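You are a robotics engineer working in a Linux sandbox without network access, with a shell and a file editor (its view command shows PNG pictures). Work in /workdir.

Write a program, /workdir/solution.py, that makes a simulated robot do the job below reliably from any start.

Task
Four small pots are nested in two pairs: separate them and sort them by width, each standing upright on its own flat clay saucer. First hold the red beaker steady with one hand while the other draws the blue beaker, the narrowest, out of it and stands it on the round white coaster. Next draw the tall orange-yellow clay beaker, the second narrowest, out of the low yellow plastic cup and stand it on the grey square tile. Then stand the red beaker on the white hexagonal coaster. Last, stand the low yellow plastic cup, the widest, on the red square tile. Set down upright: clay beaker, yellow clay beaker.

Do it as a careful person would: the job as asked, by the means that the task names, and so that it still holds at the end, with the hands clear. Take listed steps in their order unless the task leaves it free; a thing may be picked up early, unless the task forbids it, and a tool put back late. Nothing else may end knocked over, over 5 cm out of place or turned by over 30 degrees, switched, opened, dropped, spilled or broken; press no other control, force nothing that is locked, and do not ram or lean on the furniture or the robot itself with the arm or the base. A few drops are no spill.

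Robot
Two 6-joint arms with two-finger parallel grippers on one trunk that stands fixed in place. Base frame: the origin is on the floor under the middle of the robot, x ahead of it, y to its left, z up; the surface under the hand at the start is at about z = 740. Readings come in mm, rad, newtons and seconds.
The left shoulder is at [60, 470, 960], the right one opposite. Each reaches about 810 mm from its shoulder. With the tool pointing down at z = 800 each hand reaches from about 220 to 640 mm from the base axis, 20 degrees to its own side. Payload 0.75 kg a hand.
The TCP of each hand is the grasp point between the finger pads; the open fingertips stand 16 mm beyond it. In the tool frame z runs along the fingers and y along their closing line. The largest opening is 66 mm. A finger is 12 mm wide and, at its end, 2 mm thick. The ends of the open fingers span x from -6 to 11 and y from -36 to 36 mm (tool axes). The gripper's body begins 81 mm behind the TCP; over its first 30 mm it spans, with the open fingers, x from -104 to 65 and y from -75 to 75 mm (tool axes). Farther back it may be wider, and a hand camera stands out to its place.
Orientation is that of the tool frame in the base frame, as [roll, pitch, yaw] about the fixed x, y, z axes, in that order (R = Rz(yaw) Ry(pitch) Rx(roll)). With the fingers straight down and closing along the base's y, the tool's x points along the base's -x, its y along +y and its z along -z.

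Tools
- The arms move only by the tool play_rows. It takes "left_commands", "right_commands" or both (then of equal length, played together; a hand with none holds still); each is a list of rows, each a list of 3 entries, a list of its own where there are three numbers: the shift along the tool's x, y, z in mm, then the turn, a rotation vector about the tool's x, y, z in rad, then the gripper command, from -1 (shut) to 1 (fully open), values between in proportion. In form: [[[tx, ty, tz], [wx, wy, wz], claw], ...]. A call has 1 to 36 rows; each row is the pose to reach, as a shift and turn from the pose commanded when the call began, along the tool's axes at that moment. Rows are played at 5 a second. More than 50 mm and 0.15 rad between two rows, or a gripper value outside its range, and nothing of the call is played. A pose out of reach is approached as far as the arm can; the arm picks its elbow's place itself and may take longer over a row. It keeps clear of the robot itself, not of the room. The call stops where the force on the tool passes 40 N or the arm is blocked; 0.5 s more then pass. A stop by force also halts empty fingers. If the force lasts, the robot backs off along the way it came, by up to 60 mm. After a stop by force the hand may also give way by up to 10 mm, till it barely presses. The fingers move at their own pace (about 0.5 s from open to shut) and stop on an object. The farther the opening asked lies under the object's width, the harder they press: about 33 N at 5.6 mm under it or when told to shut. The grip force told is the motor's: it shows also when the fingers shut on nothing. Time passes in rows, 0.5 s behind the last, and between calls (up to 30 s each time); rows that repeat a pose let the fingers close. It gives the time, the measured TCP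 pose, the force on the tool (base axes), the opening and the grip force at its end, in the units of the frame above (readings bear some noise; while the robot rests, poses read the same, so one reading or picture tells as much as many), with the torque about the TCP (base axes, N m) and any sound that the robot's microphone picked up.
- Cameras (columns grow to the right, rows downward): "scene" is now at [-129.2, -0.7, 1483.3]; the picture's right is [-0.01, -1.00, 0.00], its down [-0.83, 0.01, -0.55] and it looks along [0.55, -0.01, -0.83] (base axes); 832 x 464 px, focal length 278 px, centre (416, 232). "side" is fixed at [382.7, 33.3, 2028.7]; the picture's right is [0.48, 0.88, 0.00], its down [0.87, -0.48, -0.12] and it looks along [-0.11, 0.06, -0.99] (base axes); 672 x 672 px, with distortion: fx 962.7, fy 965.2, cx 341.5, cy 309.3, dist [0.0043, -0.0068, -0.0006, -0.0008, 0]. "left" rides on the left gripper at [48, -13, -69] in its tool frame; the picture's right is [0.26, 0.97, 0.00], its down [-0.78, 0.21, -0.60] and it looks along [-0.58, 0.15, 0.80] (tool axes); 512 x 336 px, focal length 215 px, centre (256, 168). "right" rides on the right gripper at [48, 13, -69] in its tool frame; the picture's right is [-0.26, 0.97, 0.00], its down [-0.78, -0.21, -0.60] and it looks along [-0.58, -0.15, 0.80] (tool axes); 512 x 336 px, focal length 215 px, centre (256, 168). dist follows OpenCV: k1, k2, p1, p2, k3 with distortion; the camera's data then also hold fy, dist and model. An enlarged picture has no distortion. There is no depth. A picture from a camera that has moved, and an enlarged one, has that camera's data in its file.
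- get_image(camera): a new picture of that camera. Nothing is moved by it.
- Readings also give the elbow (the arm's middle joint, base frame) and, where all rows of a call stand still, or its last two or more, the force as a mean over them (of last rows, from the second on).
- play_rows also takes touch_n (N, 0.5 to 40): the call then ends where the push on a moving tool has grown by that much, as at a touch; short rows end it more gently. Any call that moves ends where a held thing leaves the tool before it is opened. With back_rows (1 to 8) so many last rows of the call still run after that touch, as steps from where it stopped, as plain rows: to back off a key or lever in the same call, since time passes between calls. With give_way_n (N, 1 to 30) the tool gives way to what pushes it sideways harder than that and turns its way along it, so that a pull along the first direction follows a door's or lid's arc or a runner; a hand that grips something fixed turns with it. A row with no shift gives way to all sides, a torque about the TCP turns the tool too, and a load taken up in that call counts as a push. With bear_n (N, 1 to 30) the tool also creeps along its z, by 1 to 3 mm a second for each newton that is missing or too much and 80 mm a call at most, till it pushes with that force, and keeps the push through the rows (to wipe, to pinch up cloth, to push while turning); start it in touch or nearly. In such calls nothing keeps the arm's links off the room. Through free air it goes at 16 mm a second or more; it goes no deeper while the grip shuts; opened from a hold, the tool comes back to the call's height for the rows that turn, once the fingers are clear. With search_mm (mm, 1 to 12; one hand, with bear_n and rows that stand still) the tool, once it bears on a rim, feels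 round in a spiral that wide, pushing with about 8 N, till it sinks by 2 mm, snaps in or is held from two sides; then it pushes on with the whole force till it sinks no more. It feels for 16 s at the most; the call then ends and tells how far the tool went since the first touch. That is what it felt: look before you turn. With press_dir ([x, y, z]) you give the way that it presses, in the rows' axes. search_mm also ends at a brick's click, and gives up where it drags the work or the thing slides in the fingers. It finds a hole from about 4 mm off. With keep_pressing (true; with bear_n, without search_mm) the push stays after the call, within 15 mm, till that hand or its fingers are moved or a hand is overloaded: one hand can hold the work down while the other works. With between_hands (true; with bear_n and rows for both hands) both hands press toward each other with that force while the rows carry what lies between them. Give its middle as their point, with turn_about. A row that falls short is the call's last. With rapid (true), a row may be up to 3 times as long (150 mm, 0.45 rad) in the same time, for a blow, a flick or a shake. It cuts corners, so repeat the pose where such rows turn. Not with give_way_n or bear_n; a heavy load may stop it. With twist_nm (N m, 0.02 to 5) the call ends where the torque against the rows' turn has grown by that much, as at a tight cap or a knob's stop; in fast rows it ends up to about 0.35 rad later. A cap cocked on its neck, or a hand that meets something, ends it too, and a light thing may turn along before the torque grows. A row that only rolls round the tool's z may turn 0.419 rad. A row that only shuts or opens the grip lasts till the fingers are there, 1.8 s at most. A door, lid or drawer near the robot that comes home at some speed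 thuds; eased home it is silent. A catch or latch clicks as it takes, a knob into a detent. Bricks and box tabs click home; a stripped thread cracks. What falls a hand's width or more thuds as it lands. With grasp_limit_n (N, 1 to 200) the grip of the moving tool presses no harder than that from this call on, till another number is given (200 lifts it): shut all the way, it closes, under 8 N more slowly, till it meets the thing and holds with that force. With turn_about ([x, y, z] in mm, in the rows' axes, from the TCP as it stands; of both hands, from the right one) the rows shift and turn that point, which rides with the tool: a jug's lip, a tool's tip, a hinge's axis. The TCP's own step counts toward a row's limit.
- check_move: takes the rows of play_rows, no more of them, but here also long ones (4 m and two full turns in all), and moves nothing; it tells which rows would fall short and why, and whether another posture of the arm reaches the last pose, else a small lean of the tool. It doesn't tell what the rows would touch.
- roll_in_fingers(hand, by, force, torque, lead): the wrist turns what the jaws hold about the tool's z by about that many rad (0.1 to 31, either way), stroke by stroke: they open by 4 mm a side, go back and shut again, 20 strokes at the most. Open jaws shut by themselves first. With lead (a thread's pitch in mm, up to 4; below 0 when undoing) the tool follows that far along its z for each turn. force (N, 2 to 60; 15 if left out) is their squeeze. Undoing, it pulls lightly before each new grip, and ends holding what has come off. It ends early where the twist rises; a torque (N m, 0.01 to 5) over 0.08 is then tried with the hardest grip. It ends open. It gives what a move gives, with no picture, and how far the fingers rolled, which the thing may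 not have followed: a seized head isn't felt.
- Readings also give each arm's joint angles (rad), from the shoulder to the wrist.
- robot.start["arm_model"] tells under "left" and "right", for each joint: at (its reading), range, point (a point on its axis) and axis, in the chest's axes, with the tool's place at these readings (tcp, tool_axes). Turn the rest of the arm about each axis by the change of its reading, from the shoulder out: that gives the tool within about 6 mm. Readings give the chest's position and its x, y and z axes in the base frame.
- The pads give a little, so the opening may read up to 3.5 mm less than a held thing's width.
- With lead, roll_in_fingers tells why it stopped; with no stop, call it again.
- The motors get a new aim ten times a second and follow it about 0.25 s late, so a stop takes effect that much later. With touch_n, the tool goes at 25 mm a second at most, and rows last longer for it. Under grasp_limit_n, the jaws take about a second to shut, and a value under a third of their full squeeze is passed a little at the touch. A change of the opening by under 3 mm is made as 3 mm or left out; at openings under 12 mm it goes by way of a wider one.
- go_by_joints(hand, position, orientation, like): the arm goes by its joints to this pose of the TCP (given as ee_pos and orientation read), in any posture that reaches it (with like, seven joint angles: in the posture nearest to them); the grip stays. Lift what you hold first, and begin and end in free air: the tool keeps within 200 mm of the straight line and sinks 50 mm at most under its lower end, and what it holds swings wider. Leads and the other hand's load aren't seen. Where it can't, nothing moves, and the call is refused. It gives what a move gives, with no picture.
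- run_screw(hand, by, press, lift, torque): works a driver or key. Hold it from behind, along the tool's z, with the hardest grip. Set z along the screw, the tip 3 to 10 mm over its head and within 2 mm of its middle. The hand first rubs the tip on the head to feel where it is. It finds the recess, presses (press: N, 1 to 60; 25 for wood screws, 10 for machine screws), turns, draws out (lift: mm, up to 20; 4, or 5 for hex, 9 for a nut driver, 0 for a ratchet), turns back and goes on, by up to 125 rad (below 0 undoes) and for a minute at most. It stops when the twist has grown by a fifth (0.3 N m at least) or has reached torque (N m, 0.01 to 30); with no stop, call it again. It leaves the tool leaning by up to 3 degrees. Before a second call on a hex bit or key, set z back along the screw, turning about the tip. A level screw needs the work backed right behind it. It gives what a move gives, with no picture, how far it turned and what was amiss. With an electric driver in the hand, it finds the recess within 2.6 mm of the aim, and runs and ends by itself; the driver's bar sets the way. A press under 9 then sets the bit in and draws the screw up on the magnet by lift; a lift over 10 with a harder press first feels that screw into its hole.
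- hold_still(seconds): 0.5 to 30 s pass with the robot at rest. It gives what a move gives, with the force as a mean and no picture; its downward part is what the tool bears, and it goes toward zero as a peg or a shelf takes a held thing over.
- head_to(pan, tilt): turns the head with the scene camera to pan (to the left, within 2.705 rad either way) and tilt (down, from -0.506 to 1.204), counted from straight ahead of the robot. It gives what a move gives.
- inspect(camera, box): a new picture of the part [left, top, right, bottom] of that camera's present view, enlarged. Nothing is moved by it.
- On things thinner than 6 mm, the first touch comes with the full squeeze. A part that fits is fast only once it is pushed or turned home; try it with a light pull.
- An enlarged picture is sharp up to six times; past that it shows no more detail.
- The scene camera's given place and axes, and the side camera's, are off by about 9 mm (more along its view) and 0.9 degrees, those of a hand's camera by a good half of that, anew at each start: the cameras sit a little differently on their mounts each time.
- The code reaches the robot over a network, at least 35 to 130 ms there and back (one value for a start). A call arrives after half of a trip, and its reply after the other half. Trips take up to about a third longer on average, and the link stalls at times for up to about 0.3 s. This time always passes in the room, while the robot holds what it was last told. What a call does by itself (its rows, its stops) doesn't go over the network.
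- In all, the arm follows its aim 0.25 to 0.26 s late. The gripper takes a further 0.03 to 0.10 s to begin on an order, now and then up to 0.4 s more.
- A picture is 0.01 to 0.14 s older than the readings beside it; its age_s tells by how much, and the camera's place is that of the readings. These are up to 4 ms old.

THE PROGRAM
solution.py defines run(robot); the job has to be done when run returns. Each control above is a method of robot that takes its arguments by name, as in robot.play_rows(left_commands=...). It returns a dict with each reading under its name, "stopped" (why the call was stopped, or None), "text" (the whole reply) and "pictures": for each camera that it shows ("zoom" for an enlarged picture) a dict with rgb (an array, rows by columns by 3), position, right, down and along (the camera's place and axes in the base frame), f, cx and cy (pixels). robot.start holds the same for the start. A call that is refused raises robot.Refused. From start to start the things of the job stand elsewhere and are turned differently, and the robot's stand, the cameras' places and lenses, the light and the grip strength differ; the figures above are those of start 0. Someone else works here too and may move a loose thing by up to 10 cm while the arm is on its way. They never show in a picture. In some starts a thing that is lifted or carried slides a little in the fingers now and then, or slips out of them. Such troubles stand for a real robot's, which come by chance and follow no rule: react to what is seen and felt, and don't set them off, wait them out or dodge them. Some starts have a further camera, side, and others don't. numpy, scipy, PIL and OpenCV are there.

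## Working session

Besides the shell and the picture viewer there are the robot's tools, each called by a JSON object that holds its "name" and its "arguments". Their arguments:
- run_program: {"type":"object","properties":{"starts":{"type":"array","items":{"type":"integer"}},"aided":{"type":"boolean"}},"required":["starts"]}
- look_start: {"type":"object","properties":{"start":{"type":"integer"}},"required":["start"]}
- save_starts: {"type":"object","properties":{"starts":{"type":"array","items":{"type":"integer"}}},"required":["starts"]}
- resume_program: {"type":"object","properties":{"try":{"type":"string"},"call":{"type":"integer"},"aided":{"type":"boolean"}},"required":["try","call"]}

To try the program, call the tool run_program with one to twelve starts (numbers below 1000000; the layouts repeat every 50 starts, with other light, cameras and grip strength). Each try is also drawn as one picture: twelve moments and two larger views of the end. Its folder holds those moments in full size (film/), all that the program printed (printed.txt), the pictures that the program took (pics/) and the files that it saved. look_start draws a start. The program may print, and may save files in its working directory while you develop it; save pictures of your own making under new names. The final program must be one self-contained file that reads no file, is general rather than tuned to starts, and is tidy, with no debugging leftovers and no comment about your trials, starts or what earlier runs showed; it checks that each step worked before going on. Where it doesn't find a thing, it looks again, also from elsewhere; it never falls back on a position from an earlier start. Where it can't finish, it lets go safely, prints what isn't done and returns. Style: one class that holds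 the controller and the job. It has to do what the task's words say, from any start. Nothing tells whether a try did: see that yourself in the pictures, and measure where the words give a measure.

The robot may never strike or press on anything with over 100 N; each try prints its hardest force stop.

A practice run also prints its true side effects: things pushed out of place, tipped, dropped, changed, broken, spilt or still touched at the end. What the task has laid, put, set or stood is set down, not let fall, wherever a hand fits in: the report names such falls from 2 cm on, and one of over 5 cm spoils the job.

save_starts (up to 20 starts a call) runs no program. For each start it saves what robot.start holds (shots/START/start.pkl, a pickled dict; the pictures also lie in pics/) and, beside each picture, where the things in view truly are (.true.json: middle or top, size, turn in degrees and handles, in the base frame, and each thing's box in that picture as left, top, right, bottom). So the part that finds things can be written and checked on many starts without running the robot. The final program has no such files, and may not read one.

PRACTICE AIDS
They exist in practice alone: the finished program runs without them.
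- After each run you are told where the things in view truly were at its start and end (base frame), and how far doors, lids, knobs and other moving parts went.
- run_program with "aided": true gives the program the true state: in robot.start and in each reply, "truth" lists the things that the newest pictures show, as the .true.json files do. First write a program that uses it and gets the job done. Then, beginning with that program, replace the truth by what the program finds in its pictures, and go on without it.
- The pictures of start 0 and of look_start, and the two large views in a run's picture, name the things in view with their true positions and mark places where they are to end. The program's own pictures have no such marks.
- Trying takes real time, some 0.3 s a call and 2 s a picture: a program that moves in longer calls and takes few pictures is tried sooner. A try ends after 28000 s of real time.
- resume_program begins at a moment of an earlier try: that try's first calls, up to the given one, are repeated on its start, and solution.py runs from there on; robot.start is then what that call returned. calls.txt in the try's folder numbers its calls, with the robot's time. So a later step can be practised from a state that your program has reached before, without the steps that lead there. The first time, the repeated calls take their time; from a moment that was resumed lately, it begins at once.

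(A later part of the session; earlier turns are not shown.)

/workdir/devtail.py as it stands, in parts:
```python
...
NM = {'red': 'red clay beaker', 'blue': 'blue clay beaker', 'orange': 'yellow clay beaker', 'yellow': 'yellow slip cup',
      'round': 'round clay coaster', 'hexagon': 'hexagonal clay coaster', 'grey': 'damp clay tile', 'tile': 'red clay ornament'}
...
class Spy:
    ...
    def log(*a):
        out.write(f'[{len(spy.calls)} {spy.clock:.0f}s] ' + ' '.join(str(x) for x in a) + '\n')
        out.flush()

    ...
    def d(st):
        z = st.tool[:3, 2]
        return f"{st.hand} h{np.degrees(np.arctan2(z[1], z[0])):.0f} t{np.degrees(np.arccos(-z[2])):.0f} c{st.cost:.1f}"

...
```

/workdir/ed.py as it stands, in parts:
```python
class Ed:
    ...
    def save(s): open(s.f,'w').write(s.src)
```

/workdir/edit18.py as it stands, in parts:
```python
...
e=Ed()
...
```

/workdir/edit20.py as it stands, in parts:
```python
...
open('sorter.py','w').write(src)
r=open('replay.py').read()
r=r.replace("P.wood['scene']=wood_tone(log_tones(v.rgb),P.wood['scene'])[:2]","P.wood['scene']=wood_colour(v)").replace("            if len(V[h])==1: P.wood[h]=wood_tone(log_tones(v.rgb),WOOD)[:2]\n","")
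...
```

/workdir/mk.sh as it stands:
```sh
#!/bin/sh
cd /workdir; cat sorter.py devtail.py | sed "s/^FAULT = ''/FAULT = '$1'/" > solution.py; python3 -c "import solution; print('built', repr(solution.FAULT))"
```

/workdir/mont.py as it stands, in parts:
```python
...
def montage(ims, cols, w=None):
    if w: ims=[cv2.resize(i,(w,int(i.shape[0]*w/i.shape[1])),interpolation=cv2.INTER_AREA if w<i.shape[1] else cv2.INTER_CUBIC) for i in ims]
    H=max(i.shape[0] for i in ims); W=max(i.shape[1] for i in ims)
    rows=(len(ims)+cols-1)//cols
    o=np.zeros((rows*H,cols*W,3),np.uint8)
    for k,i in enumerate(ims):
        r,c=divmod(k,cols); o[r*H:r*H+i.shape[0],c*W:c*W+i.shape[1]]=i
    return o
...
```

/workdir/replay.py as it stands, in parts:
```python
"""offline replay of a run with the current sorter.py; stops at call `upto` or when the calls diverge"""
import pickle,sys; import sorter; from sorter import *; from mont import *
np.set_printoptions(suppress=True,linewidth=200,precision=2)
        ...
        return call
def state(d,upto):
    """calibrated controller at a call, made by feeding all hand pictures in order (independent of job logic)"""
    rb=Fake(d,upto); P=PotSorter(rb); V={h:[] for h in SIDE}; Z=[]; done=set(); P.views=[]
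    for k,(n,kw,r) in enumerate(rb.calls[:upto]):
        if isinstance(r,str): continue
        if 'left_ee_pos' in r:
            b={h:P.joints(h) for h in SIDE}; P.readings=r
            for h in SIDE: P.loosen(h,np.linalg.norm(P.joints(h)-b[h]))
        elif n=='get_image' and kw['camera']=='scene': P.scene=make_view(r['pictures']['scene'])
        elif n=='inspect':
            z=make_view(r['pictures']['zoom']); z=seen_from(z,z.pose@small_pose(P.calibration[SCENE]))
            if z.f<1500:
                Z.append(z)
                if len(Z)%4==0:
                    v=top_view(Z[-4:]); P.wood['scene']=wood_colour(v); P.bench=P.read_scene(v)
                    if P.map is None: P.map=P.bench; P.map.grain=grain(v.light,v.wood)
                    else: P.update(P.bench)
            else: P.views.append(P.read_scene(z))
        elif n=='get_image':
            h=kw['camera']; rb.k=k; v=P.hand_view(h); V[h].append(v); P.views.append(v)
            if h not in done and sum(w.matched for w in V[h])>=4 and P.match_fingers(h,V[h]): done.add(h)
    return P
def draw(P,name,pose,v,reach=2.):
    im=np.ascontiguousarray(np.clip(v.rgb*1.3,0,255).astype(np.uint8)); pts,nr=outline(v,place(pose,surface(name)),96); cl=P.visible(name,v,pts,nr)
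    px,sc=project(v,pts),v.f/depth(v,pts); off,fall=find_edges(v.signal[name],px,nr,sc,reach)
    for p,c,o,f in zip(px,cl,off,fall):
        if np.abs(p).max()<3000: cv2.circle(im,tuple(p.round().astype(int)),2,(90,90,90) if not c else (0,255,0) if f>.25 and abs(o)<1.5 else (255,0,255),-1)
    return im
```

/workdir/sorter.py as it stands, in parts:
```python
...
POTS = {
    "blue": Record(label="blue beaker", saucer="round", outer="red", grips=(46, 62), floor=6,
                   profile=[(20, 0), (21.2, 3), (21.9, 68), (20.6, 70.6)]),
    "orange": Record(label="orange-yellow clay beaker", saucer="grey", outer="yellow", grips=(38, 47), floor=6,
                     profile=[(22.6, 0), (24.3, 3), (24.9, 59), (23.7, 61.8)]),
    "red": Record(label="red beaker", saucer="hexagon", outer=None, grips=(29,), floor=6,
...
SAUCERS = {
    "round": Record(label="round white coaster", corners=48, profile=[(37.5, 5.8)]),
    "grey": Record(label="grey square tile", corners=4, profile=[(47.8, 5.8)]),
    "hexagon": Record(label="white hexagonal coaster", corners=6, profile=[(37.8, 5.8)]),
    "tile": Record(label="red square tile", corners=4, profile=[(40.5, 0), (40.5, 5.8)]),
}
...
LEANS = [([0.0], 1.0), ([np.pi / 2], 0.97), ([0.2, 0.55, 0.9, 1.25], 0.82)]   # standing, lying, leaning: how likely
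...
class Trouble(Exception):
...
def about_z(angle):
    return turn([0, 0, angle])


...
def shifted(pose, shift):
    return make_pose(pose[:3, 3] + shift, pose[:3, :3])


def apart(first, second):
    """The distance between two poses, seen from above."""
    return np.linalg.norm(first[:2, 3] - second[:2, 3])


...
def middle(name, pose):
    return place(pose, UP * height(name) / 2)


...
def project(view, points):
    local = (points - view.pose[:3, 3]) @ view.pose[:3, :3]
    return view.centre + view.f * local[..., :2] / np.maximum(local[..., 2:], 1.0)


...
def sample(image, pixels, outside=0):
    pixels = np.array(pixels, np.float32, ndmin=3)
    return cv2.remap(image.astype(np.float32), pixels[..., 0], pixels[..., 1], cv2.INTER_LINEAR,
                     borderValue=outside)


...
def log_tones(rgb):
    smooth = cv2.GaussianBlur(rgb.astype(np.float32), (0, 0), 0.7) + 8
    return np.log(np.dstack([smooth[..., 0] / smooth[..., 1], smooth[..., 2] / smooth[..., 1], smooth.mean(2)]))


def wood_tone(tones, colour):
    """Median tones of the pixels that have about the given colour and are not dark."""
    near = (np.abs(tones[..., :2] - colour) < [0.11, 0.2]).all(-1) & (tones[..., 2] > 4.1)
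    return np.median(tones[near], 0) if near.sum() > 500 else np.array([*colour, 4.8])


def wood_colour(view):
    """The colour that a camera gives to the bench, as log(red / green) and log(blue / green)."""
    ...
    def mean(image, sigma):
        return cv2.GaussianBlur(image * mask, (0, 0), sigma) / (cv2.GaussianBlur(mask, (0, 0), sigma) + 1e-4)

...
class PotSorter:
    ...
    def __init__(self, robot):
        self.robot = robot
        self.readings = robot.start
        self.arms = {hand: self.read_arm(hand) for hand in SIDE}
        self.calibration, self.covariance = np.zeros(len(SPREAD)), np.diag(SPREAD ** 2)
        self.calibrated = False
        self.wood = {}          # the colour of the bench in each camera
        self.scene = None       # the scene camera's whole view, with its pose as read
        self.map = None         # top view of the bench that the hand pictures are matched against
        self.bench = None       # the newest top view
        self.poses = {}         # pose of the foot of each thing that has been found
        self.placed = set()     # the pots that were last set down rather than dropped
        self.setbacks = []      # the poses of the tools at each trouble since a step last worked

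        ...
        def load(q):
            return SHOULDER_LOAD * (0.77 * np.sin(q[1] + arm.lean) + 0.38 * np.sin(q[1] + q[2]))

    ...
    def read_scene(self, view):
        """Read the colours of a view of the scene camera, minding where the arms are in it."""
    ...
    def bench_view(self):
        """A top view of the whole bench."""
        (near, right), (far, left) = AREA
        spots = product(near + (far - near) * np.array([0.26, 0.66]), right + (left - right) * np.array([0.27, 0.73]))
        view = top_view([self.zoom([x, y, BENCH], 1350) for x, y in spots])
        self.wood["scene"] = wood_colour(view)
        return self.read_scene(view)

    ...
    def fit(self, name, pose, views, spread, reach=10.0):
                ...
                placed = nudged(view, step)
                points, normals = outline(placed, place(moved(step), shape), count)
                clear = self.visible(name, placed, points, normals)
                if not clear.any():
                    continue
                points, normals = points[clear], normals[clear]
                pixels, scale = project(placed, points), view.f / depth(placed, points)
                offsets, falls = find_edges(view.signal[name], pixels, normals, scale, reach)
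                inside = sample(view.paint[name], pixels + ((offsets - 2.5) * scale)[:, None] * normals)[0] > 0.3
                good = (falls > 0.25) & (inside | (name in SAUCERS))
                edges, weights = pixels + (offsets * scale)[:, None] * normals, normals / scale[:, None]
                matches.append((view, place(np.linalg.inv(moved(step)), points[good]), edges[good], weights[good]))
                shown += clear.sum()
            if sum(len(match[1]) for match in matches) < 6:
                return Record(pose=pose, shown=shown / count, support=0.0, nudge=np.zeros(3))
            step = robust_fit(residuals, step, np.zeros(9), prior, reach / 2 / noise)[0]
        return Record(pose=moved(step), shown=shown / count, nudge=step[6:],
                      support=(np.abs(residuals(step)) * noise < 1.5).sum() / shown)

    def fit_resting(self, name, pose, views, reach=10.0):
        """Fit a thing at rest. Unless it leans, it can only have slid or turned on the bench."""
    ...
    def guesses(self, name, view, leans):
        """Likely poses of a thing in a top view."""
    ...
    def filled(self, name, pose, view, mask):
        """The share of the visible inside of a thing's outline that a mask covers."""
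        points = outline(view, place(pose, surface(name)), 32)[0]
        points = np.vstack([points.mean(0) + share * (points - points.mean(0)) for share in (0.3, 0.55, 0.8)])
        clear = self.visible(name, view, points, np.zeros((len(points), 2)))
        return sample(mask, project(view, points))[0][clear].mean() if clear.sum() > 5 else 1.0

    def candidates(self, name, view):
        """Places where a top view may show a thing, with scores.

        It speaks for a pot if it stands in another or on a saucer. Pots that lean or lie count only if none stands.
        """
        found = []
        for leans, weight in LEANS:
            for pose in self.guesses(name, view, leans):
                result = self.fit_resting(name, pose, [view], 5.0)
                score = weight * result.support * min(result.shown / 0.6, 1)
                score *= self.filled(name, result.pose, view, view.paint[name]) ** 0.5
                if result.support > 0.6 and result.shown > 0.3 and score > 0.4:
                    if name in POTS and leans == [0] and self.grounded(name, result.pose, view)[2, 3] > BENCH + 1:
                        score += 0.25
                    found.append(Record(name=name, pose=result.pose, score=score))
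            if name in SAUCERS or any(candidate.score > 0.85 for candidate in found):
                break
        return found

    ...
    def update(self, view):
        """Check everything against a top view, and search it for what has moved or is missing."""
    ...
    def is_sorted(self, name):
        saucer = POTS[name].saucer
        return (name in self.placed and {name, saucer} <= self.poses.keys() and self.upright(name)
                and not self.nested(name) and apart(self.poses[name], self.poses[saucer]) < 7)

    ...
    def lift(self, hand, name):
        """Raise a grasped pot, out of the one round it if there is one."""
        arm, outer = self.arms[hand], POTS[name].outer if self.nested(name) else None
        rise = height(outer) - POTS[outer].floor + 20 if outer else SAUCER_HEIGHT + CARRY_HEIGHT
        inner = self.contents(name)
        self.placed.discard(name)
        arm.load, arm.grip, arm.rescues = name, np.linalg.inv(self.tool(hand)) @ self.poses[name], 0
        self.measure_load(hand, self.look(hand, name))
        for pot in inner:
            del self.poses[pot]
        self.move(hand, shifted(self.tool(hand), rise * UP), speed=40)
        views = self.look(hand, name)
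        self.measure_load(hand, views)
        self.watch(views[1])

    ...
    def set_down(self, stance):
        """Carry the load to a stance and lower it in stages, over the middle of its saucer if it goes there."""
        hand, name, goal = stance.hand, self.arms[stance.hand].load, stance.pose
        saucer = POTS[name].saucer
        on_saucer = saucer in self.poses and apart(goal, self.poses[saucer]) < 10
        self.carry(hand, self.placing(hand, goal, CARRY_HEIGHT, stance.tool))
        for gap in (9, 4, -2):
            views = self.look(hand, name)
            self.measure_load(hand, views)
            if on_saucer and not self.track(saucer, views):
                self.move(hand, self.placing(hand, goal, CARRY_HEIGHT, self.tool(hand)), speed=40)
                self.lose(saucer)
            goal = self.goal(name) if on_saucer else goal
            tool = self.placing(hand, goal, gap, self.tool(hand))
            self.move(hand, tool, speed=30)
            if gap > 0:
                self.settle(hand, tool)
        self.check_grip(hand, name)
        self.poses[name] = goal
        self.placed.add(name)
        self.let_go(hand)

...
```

View /workdir/v/a.png

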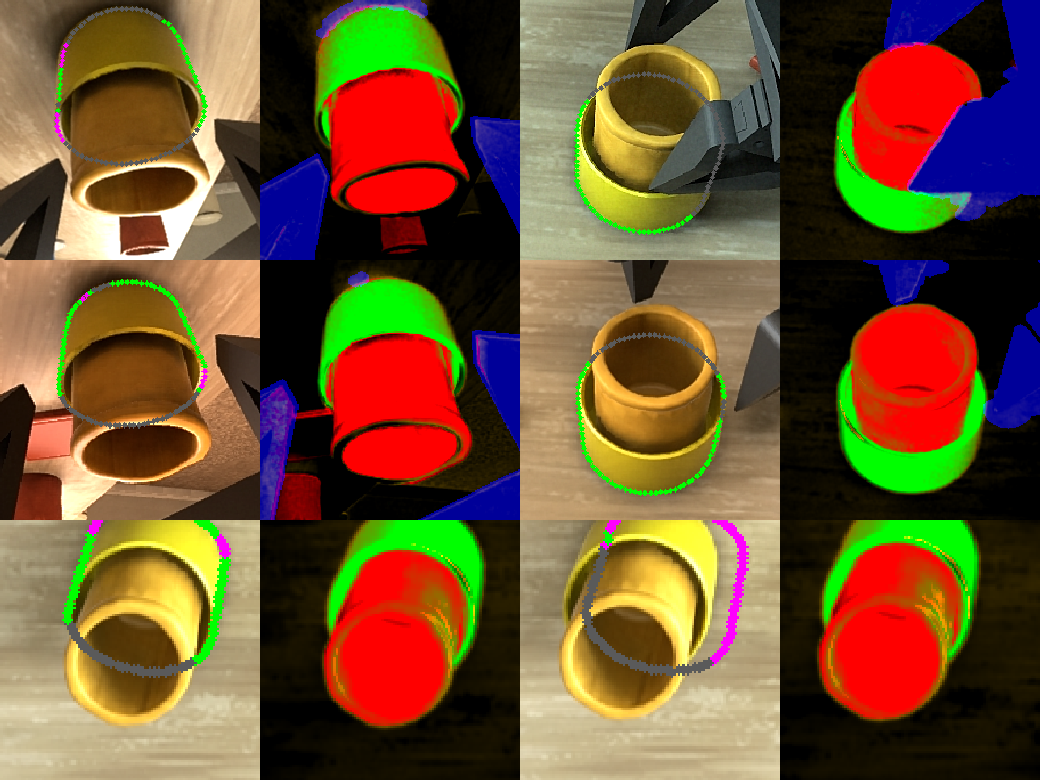

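```bash
cd /workdir && cat > t34.py <<'E'
from replay import *
import json
P=state('023_start264',26); v=P.bench_view.__self__.map
st,calls=pickle.load(open('runs/023_start264/log.pkl','rb'))
k=[i for i,c in enumerate(calls) if c[0]=='inspect'][7]+1
P=state('023_start264',k); v=P.bench; print({n:(p[:3,3].round(),p[2,2].round(2)) for n,p in P.poses.items()})
P.poses={}
ims=[]
for leans,w in LEANS:
    for pose in P.guesses('yellow',v,leans)[:4]:
        r=P.fit_resting('yellow',pose,[v],5.)
        print(leans,pose[:3,3].round(),r.pose[:3,3].round(),'shown %.2f sup %.2f fill %.2f'%(r.shown,r.support,P.filled('yellow',r.pose,v,v.paint['yellow'])))
        if len(ims)<3 and (leans==[0] and not ims or leans!=[0]):
            c=project(v,middle('yellow',r.pose)).astype(int); im=draw(P,'yellow',r.pose,v)
            ims.append(cv2.resize(im[c[1]-60:c[1]+60,c[0]-60:c[0]+60],(360,360),interpolation=cv2.INTER_NEAREST))
            if len(ims)==1: ims.append(cv2.resize((np.dstack([v.paint['orange'],v.paint['yellow'],v.hidden])*255).astype(np.uint8)[c[1]-60:c[1]+60,c[0]-60:c[0]+60],(360,360),interpolation=cv2.INTER_NEAREST))
save('v/a.png',montage(ims,3))
E
python3 t34.py
```

```text
{'red': (array([323.,  88., 740.]), np.float64(1.0)), 'yellow': (array([ 294., -105.,  771.]), np.float64(-0.0)), 'blue': (array([324.,  88., 746.]), np.float64(1.0)), 'orange': (array([ 352., -116.,  753.]), np.float64(0.82)), 'tile': (array([ 469., -119.,  740.]), np.float64(1.0)), 'grey': (array([ 415., -299.,  740.]), np.float64(1.0)), 'round': (array([472., 267., 740.]), np.float64(1.0)), 'hexagon': (array([461.,  26., 740.]), np.float64(1.0))}
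[0.0] [ 324. -112.  740.] [ 322. -111.  740.] shown 0.70 sup 0.82 fill 0.58
[0.0] [ 346. -122.  740.] [ 337. -119.  740.] shown 0.56 sup 0.30 fill 0.22
[1.5707963267948966] [ 296. -101.  771.] [ 294. -104.  771.] shown 0.74 sup 0.75 fill 0.61
[1.5707963267948966] [ 293. -111.  771.] [ 293. -107.  771.] shown 0.72 sup 0.81 fill 0.65
[1.5707963267948966] [ 327. -114.  771.] [ 326. -115.  771.] shown 0.67 sup 0.58 fill 0.62
[1.5707963267948966] [ 298. -124.  771.] [ 297. -122.  771.] shown 0.65 sup 0.58 fill 0.75
[0.2, 0.55, 0.9, 1.25] [ 316. -111.  746.] [ 315. -110.  746.] shown 0.71 sup 0.85 fill 0.62
[0.2, 0.55, 0.9, 1.25] [ 302. -110.  755.] [ 305. -109.  754.] shown 0.74 sup 0.80 fill 0.63
[0.2, 0.55, 0.9, 1.25] [ 322. -113.  746.] [ 320. -110.  746.] shown 0.69 sup 0.86 fill 0.59
[0.2, 0.55, 0.9, 1.25] [ 306. -103.  755.] [ 307. -106.  754.] shown 0.74 sup 0.80 fill 0.60
```

View /workdir/v/a.png

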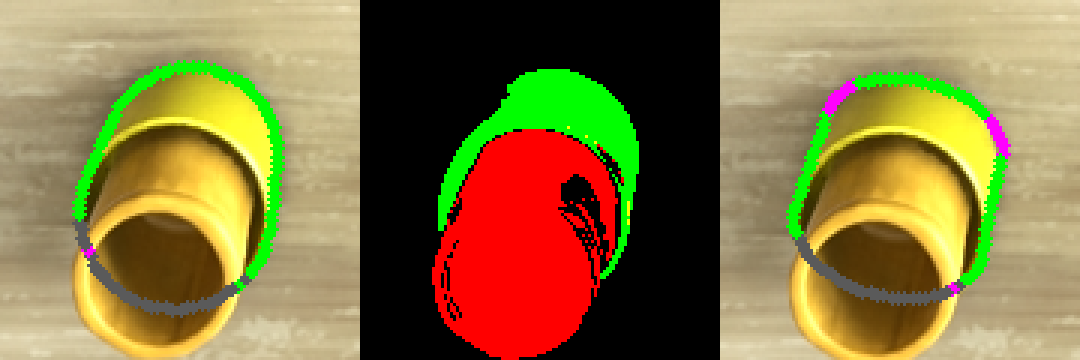

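```bash
cd /workdir && cat t28.py t27.py; ls cases 2>/dev/null | wc -l; ls *.pkl; du -sh cases tops 2>/dev/null; cat t22.py
```

```text
"""cache the calibration of each run after its calibrate()"""
from replay import *
import glob,os,re
from multiprocessing import Pool
def one(d):
    if os.path.exists(d+'/cal.pkl'): return
    k=int(re.search(r'\[(\d+) \d+s\] SURVEY',open(d+'/log.txt').read()).group(1))
    pickle.dump(state(d[5:],k).calibration,open(d+'/cal.pkl','wb'))
if __name__=='__main__': Pool(2).map(one,sum([sorted(glob.glob(f'runs/{p}*')) for p in sys.argv[1:]],[]))
"""regression: first and last survey of logged runs, searched from scratch; module given as argv[1]"""
import sys,glob,pickle,importlib,numpy as np
from multiprocessing import Pool
S=importlib.import_module(sys.argv[1]); globals().update({k:v for k,v in vars(S).items() if not k.startswith('__')})
exec(open('devtail.py').read().split('np.set_print')[0].split('traceback\n')[1])
class R: pass
def one(d):
    st,calls=pickle.load(open(d+'/log.pkl','rb')); rb=R(); rb.start=st; P=S.PotSorter(rb); Z=[]; out=[]; T={}; sup={}; cal=pickle.load(open(d+'/cal.pkl','rb'))
    for k,(n,kw,r) in enumerate(calls):
        if isinstance(r,str): continue
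        for t in r.get('truth') or []: T[t['name']]=t
        if 'left_ee_pos' in r: P.readings=r
        elif n=='get_image' and kw['camera']=='scene': P.scene=make_view(r['pictures']['scene'])
        elif n=='inspect':
            z=make_view(r['pictures']['zoom']); z=seen_from(z,z.pose@small_pose(cal[SCENE])); P.calibration=cal
            if z.f<1500:
                Z.append(z)
                if len(Z)%4==0:
                    v=top_view(Z[-4:]); P.wood['scene']=wood_tone(log_tones(v.rgb),P.wood['scene'])[:2]; b=P.read_scene(v)
                    if len(Z)==4 or min(P.readings[h+'_width'] for h in SIDE)<64 or not all(NM[n] in T for n in NM): continue
                    P.poses={n:p for n,p in P.poses.items() if n in SAUCERS and any(np.linalg.norm(np.subtract(T[NM[n]]['centre'],T[NM[q]]['centre'])[:2])<15 for q in POTS)}; P.update(b)
                    e={n:place(p,[0,0,height(n)/2 if n in POTS else 3.5])-T[NM[n]]['centre'] for n,p in P.poses.items()}
                    ref=e[min(e,key=lambda n:0)]; med=np.median(list(e.values()),0)
                    for n in NM:
                        if n not in e: out.append(f'{k}:{n} missing'); continue
                        tl=np.degrees(np.arccos(min(P.poses[n][2,2],1)))
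                        if np.linalg.norm((e[n]-med)[:2])>8 or abs(min(tl,180-tl)-min(T[NM[n]].get('tilt',0),180-T[NM[n]].get('tilt',0)))>10: out.append(f'{k}:{n} {(e[n]-med).round()} tilt {tl:.0f}')
                        sup.setdefault(n,[]).append(P.fit_resting(n,P.poses[n],[b]).support)
    return d[5:]+' '+' '.join(f'{n[:2]}{min(sup.get(n,[0])):.2f}' for n in NM)+' '+'; '.join(out)
if __name__=='__main__':
    for l in Pool(2).map(one,sum([sorted(glob.glob(f'runs/{p}*')) for p in sys.argv[2:]],[])): print(l)
8
cast.pkl
regs.pkl
scenecal.pkl
369M	cases
from replay import *
import glob,time
exec(open('devtail.py').read().split('np.set_print')[0].split('traceback\n')[1])
for f in sorted(glob.glob(sys.argv[1])):
    tag,n,P,V,T=pickle.load(open(f,'rb')); t=T[NM[n]]; t0=time.time()
    P.poses.pop(n,None); P.update(P.bench); p=P.poses[n]
    print(tag,n,'scene',(middle(n,p)-t['centre']).round(),np.degrees(np.arccos(p[2,2])).round(),t['tilt'],round(time.time()-t0,1),end=' ')
    R=[]; fr=P.fit_resting
    def rec(*a): r=fr(*a); R.append((round(r.support,2),np.degrees(np.arccos(r.pose[2,2])).round())); return r
    P.fit_resting=rec
    try: P.locate(n,V)
    except Trouble as e: print(e); continue
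    p=P.poses[n]; print('->',(middle(n,p)-t['centre']).round(),p[:3,2],round(time.time()-t0,1)); print('    ',[(float(a),int(b)) for a,b in sorted(R)[::-1][:7]])
```

```bash
cd /workdir && python3 - <<'E'
s=open('sorter.py').read()
a='''                inside = sample(view.paint[name], pixels + ((offsets - 2.5) * scale)[:, None] * normals)[0] > 0.3
'''
b='''                def at(im, dd): return sample(im, pixels + ((offsets - dd) * scale)[:, None] * normals)[0]
                inside = [at(view.paint[name], 2.5) > 0.3, np.maximum(at(view.signal[name], 2.5), at(view.signal[name], 1.2)) > 0.6,
                          np.maximum(at(view.signal[name], 2.5), at(view.signal[name], 1.2)) > 0.5, at(view.signal[name], 1.5) > 0.5][VAR[0]]
'''
assert a in s
open('sx.py','w').write(s.replace(a,b)+'\nVAR=[0]\n')
r=open('replay.py').read().replace('import sorter; from sorter import *','import sx; from sx import *').replace('def state(d,upto):','def state(d,upto,hook=None):').replace("else: P.views.append(P.read_scene(z))","else:\n                P.views=P.views[-1:]+[P.read_scene(z)]\n                if hook: hook(P,k,rb.calls)")
open('replayx.py','w').write(r)
E
cat > t35.py <<'E'
"""support of true and of wrong poses in the two-view looks, for variants of the inside test"""
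from replayx import *
import glob,copy
from multiprocessing import Pool
exec(open('devtail.py').read().split('np.set_print')[0].split('traceback\n')[1])
def one(d):
    out=[]; rng=np.random.default_rng(0)
    def hook(P,k,calls):
        T={t['name']:t for c in calls[k-1:k+1] for t in c[2].get('truth') or []}; V=P.views[-2:]
        for n in ('yellow','orange','red','blue'):
            if n not in P.poses or NM[n] not in T or P.poses[n][2,2]<.999: continue
            m=middle(n,P.poses[n]); e=m-T[NM[n]]['centre']
            if np.linalg.norm(e[:2])>14 or abs(e[2])>2 or np.linalg.norm(project(V[1],m)-V[1].centre)>60: continue
            if min(P.readings[h+'_width'] for h in [V[0].hand])<60: continue
            a=rng.uniform(0,7); wrong=shifted(P.poses[n],rng.uniform(25,45)*about_z(a)[:,0]); row=[]
            for v in range(4):
                VAR[0]=v; r=P.fit_resting(n,P.poses[n],V); w=P.fit_resting(n,wrong,V)
                row.append((r.support if r.shown>.12 else np.nan, w.support if w.shown>.12 and apart(w.pose,r.pose)>5 else np.nan, apart(r.pose,P.poses[n])))
            VAR[0]=0; out.append((d,k+1,n,np.array(row)))
    state(d[5:],9999,hook); return out
if __name__=='__main__':
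    R=sum(Pool(2).map(one,sum([sorted(glob.glob(f'runs/{p}*')) for p in sys.argv[1:]],[]),1),[]); pickle.dump(R,open('t35.pkl','wb'))
    for n in POTS:
        A=np.array([r[3] for r in R if r[2]==n]); print(n,len(A))
        for v in range(4): print('  var',v,'true lowest',np.sort(A[:,v,0])[:6],'median %.2f'%np.nanmedian(A[:,v,0]),'wrong highest',-np.sort(-A[:,v,1])[:6],'shift %.2f'%np.mean(A[:,v,2]))
E
time python3 t35.py 023 015_start100 015_start11
```

```text
blue 8
  var 0 true lowest [0.91 0.96 0.97 0.97 1.   1.  ] median 0.98 wrong highest [0.21 0.15 0.1  0.   0.   0.  ] shift 0.70
  var 1 true lowest [0.91 0.97 1.   1.   1.   1.  ] median 1.00 wrong highest [0.21 0.09 0.   0.   0.   0.  ] shift 0.70
  var 2 true lowest [0.91 0.97 1.   1.   1.   1.  ] median 1.00 wrong highest [0.21 0.09 0.   0.   0.   0.  ] shift 0.70
  var 3 true lowest [0.91 0.97 1.   1.   1.   1.  ] median 1.00 wrong highest [0.21 0.09 0.   0.   0.   0.  ] shift 0.70
orange 0Traceback (most recent call last):
  File "/workdir/t35.py", line 25, in <module>
    for v in range(4): print('  var',v,'true lowest',np.sort(A[:,v,0])[:6],'median %.2f'%np.nanmedian(A[:,v,0]),'wrong highest',-np.sort(-A[:,v,1])[:6],'shift %.2f'%np.mean(A[:,v,2]))
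                                                             ~^^^^^^^
IndexError: too many indices for array: array is 1-dimensional, but 3 were indexed

real	5m8.743s
user	9m54.092s
sys	0m8.601s
```

```bash
cd /workdir && sed -i 's/project(V\[1\],m)-V\[1\].centre)>60/project(V[1],m)-[416,232])>90/' t35.py && export OMP_NUM_THREADS=1 OPENBLAS_NUM_THREADS=1 && time python3 t35.py 023 015_start100 015_start11[0-4]
```

```text
blue 128
  var 0 true lowest [0.61 0.64 0.65 0.65 0.67 0.67] median 0.97 wrong highest [0.46 0.42 0.33 0.3  0.28 0.28] shift 1.64
  var 1 true lowest [0.65 0.7  0.7  0.7  0.72 0.77] median 0.98 wrong highest [0.46 0.33 0.33 0.31 0.28 0.28] shift 1.63
  var 2 true lowest [0.67 0.7  0.74 0.74 0.75 0.77] median 0.98 wrong highest [0.46 0.32 0.28 0.26 0.25 0.24] shift 1.63
  var 3 true lowest [0.67 0.7  0.7  0.75 0.76 0.76] median 0.98 wrong highest [0.45 0.3  0.3  0.28 0.26 0.25] shift 1.63
orange 72
  var 0 true lowest [0.62 0.66 0.67 0.67 0.68 0.68] median 0.87 wrong highest [0.58 0.44 0.27 0.26 0.22 0.18] shift 0.79
  var 1 true lowest [0.64 0.71 0.72 0.72 0.73 0.73] median 0.90 wrong highest [0.54 0.41 0.26 0.24 0.24 0.2 ] shift 0.81
  var 2 true lowest [0.66 0.72 0.72 0.73 0.73 0.74] median 0.90 wrong highest [0.6  0.44 0.26 0.26 0.22 0.17] shift 0.81
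  var 3 true lowest [0.64 0.7  0.71 0.71 0.72 0.72] median 0.89 wrong highest [0.54 0.38 0.26 0.24 0.2  0.13] shift 0.80
red 194
  var 0 true lowest [0.77 0.77 0.79 0.8  0.82 0.82] median 0.94 wrong highest [0.89 0.84 0.8  0.73 0.68 0.64] shift 1.23
  var 1 true lowest [0.84 0.85 0.85 0.87 0.87 0.88] median 0.97 wrong highest [0.89 0.84 0.8  0.73 0.68 0.66] shift 1.23
  var 2 true lowest [0.85 0.85 0.88 0.88 0.89 0.89] median 0.99 wrong highest [0.89 0.89 0.8  0.7  0.69 0.68] shift 1.25
  var 3 true lowest [0.81 0.85 0.85 0.87 0.88 0.88] median 0.98 wrong highest [0.89 0.84 0.8  0.73 0.68 0.61] shift 1.24
yellow 134
  var 0 true lowest [0.55 0.56 0.6  0.66 0.67 0.67] median 0.86 wrong highest [0.39 0.3  0.19 0.16 0.16 0.15] shift 0.39
  var 1 true lowest [0.67 0.68 0.79 0.8  0.8  0.83] median 0.96 wrong highest [0.28 0.28 0.26 0.21 0.19 0.17] shift 0.41
  var 2 true lowest [0.89 0.89 0.89 0.9  0.9  0.91] median 0.98 wrong highest [0.29 0.29 0.23 0.18 0.17 0.16] shift 0.42
  var 3 true lowest [0.78 0.78 0.79 0.84 0.86 0.87] median 0.96 wrong highest [0.4  0.35 0.28 0.21 0.2  0.17] shift 0.42
real	4m49.330s
user	9m16.230s
sys	0m7.283s
```

```bash
cd /workdir && cat > edit21.py <<'E'
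src=open('sorter.py').read()
def rep(a,b):
    global src
    assert src.count(a)==1,(src.count(a),a)
    src=src.replace(a,b)
rep('''                inside = sample(view.paint[name], pixels + ((offsets - 2.5) * scale)[:, None] * normals)[0] > 0.3
                good = (falls > 0.25) & (inside | (name in SAUCERS))
                edges, weights = pixels + (offsets * scale)[:, None] * normals, normals / scale[:, None]
''','''                edges, weights = pixels + (offsets * scale)[:, None] * normals, normals / scale[:, None]
                inside = sample(view.signal[name], [edges - mm * scale[:, None] * normals for mm in (1.2, 2.5)])
                good = (falls > 0.25) & ((inside.max(0) > 0.5) | (name in SAUCERS))
''')
rep('''        self.placed = set()     # the pots that were last set down rather than dropped
''','''        self.lifted = set()     # the pots that have been lifted and not set down: carried or dropped
''')
rep('''        return (name in self.placed and {name, saucer}''','''        return (name not in self.lifted and {name, saucer}''')
rep('''        self.placed.discard(name)
''','''        self.lifted.add(name)
''')
rep('''        self.placed.add(name)
''','''        self.lifted.discard(name)
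''')
rep('''        It speaks for a pot if it stands in another or on a saucer. Pots that lean or lie count only if none stands.
''','''        It speaks for a pot if it stands in another or on a saucer. Pots that lean or lie count only if none stands,
        and less while none has been dropped.
''')
rep('''        for leans, weight in LEANS:
            for pose in self.guesses(name, view, leans):
''','''        for leans, weight in LEANS:
            weight *= 1.0 if leans == [0] or self.lifted else 0.8
            for pose in self.guesses(name, view, leans):
''')
open('sorter.py','w').write(src)
t=open('t27.py').read().replace("wood_tone(log_tones(v.rgb),P.wood['scene'])[:2]","wood_colour(v)").replace("P.update(b)","P.lifted={'x'} if 'PRINT' in open(d+'/log.txt').read() and d[-3:]!='264' else set(); P.update(b)")
open('t27.py','w').write(t)
E
python3 edit21.py && awk 'length>120{print FILENAME":"FNR": "length": "$0}' sorter.py; grep -n "placed" sorter.py | head
export OMP_NUM_THREADS=1 OPENBLAS_NUM_THREADS=1; python3 t28.py 023 014; time python3 t27.py sorter 023 014 | cut -c1-200
```

```text
201:    """The risk that two grippers, given as balls, meet. The fingers are placed more exactly than the rest."""
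585:        """A hand camera's picture, placed by the wood grain in it where enough of that shows."""
611:            placed, ground = seen_from(view, self.camera(hand, estimate)), map_points(grid, estimate)
612:            distance = np.linalg.norm(ground - placed.pose[:3, 3], axis=2)
613:            blur = depth(placed, ground) * distance / (view.f * (placed.pose[2, 3] - BENCH))
614:            source = project(placed, ground)
615:            mask = (sample(view.wood, source) > 0.9) & (depth(placed, ground) > 10) & (blur < 3.5)
729:                placed = nudged(view, step)
730:                points, normals = outline(placed, place(moved(step), shape), count)
731:                clear = self.visible(name, placed, points, normals)
023_start106 re0.99 bl0.78 or0.88 ye0.93 ro1.00 he1.00 gr0.75 ti0.97 
023_start115 re0.99 bl0.85 or0.94 ye0.98 ro1.00 he1.00 gr0.92 ti1.00 
023_start128 re0.99 bl0.81 or0.94 ye0.95 ro1.00 he1.00 gr0.96 ti1.00 
023_start168 re1.00 bl0.88 or0.96 ye1.00 ro0.99 he0.89 gr0.82 ti1.00 
023_start183 re1.00 bl0.88 or0.96 ye1.00 ro1.00 he1.00 gr1.00 ti1.00 
023_start213 re0.99 bl0.91 or0.85 ye0.98 ro1.00 he0.94 gr0.88 ti0.95 
023_start220 re1.00 bl0.84 or0.98 ye0.98 ro1.00 he1.00 gr0.84 ti0.99 
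023_start224 re1.00 bl0.89 or0.91 ye1.00 ro1.00 he0.95 gr0.83 ti1.00 
023_start264 re1.00 bl0.98 or0.94 ye0.98 ro0.95 he0.84 gr0.87 ti1.00 
023_start269 re0.99 bl0.89 or0.92 ye1.00 ro1.00 he1.00 gr0.93 ti1.00 
023_start274 re1.00 bl0.94 or0.94 ye0.97 ro1.00 he0.88 gr0.83 ti1.00 
023_start289 re1.00 bl0.94 or0.88 ye1.00 ro1.00 he0.85 gr0.96 ti1.00 
014_start33 re0.99 bl0.85 or0.94 ye1.00 ro1.00 he1.00 gr0.95 ti0.99 
014_start36 re1.00 bl0.81 or0.91 ye0.99 ro1.00 he1.00 gr0.90 ti1.00 
014_start51 re0.99 bl0.92 or0.93 ye0.97 ro1.00 he1.00 gr0.83 ti0.97 
014_start52 re1.00 bl0.85 or0.90 ye0.98 ro1.00 he0.95 gr0.88 ti0.99 
014_start53 re0.99 bl0.89 or0.93 ye0.97 ro1.00 he1.00 gr0.86 ti0.98 
014_start57 re0.99 bl0.90 or0.90 ye1.00 ro0.91 he0.86 gr0.99 ti1.00 
014_start58 re0.99 bl0.89 or1.00 ye1.00 ro0.99 he1.00 gr0.96 ti0.99 
014_start61 re0.99 bl0.84 or0.97 ye0.98 ro1.00 he1.00 gr0.99 ti0.99 
014_start63 re1.00 bl0.92 or0.92 ye1.00 ro1.00 he1.00 gr0.87 ti1.00 
014_start71 re1.00 bl0.85 or0.90 ye0.98 ro0.93 he1.00 gr0.96 ti1.00 
014_start72 re0.99 bl0.84 or0.94 ye1.00 ro1.00 he1.00 gr0.89 ti0.98 
014_start87 re1.00 bl0.87 or0.95 ye1.00 ro1.00 he1.00 gr0.96 ti0.98 
real	2m32.527s
user	4m41.969s
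sys	0m4.734s
```

```bash
cd /workdir && sed -i 's/P.poses.pop(n,None); P.update/P.lifted={n}; P.setbacks=[]; P.poses.pop(n,None); P.update/' t22.py && python3 t22.py 'cases/*' 2>&1 | cut -c1-170; ./mk.sh "any tip"
```

```text
010_start10:104 blue scene [ 2.  4. -1.] 90.0 88 0.9 -> [ 2.  4. -0.] [-0.81  0.58  0.  ] 1.7
     [(0.93, 90), (0.93, 90), (0.93, 90), (0.92, 90), (0.91, 90), (0.91, 90), (0.9, 90)]
010_start11:88 blue scene [-3. -2.  0.] 90.0 88 1.4 -> [-4. -1. -1.] [-0.03  1.    0.  ] 2.2
     [(0.96, 90), (0.96, 90), (0.95, 90), (0.95, 90), (0.95, 90), (0.95, 90), (0.93, 90)]
010_start12:176 orange scene [ 4.  2. -0.] 90.0 88 1.0 -> [ 5.  2. -2.] [ 0.79 -0.61  0.  ] 1.9
     [(0.97, 90), (0.97, 90), (0.96, 90), (0.96, 90), (0.95, 90), (0.95, 90), (0.94, 90)]
010_start12:94 blue scene [ 6. -1.  0.] 90.0 88 1.6 -> [ 7. -1. -1.] [0.17 0.99 0.  ] 2.3
     [(1.0, 90), (1.0, 90), (1.0, 90), (1.0, 90), (1.0, 90), (0.99, 90), (0.98, 90)]
010_start9:169 orange scene [ 6.  2. -0.] 90.0 88 0.9 -> [5. 2. 1.] [0.99 0.11 0.  ] 1.7
     [(0.98, 90), (0.98, 90), (0.98, 90), (0.98, 90), (0.97, 90), (0.97, 90), (0.96, 90)]
010_start9:198 orange scene [ 6.  2. -1.] 90.0 88 0.9 -> [ 4.  2. -0.] [0.88 0.48 0.  ] 1.6
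     [(0.97, 90), (0.96, 90), (0.96, 90), (0.95, 90), (0.95, 90), (0.94, 90), (0.94, 90)]
010_start9:92 blue scene [ 4.  0. -1.] 90.0 90 0.9 -> [ 3. -0. -0.] [ 0.11  0.99 -0.  ] 1.6
     [(0.99, 90), (0.98, 90), (0.98, 90), (0.98, 90), (0.98, 90), (0.96, 90), (0.95, 90)]
011_start10:137 orange scene [-4.  7.  1.] 90.0 91 1.0 -> [-3.  7.  0.] [ 0.99 -0.15 -0.  ] 1.7
     [(1.0, 90), (1.0, 90), (1.0, 90), (0.99, 90), (0.99, 90), (0.99, 90), (0.98, 90)]
built 'any tip'
```

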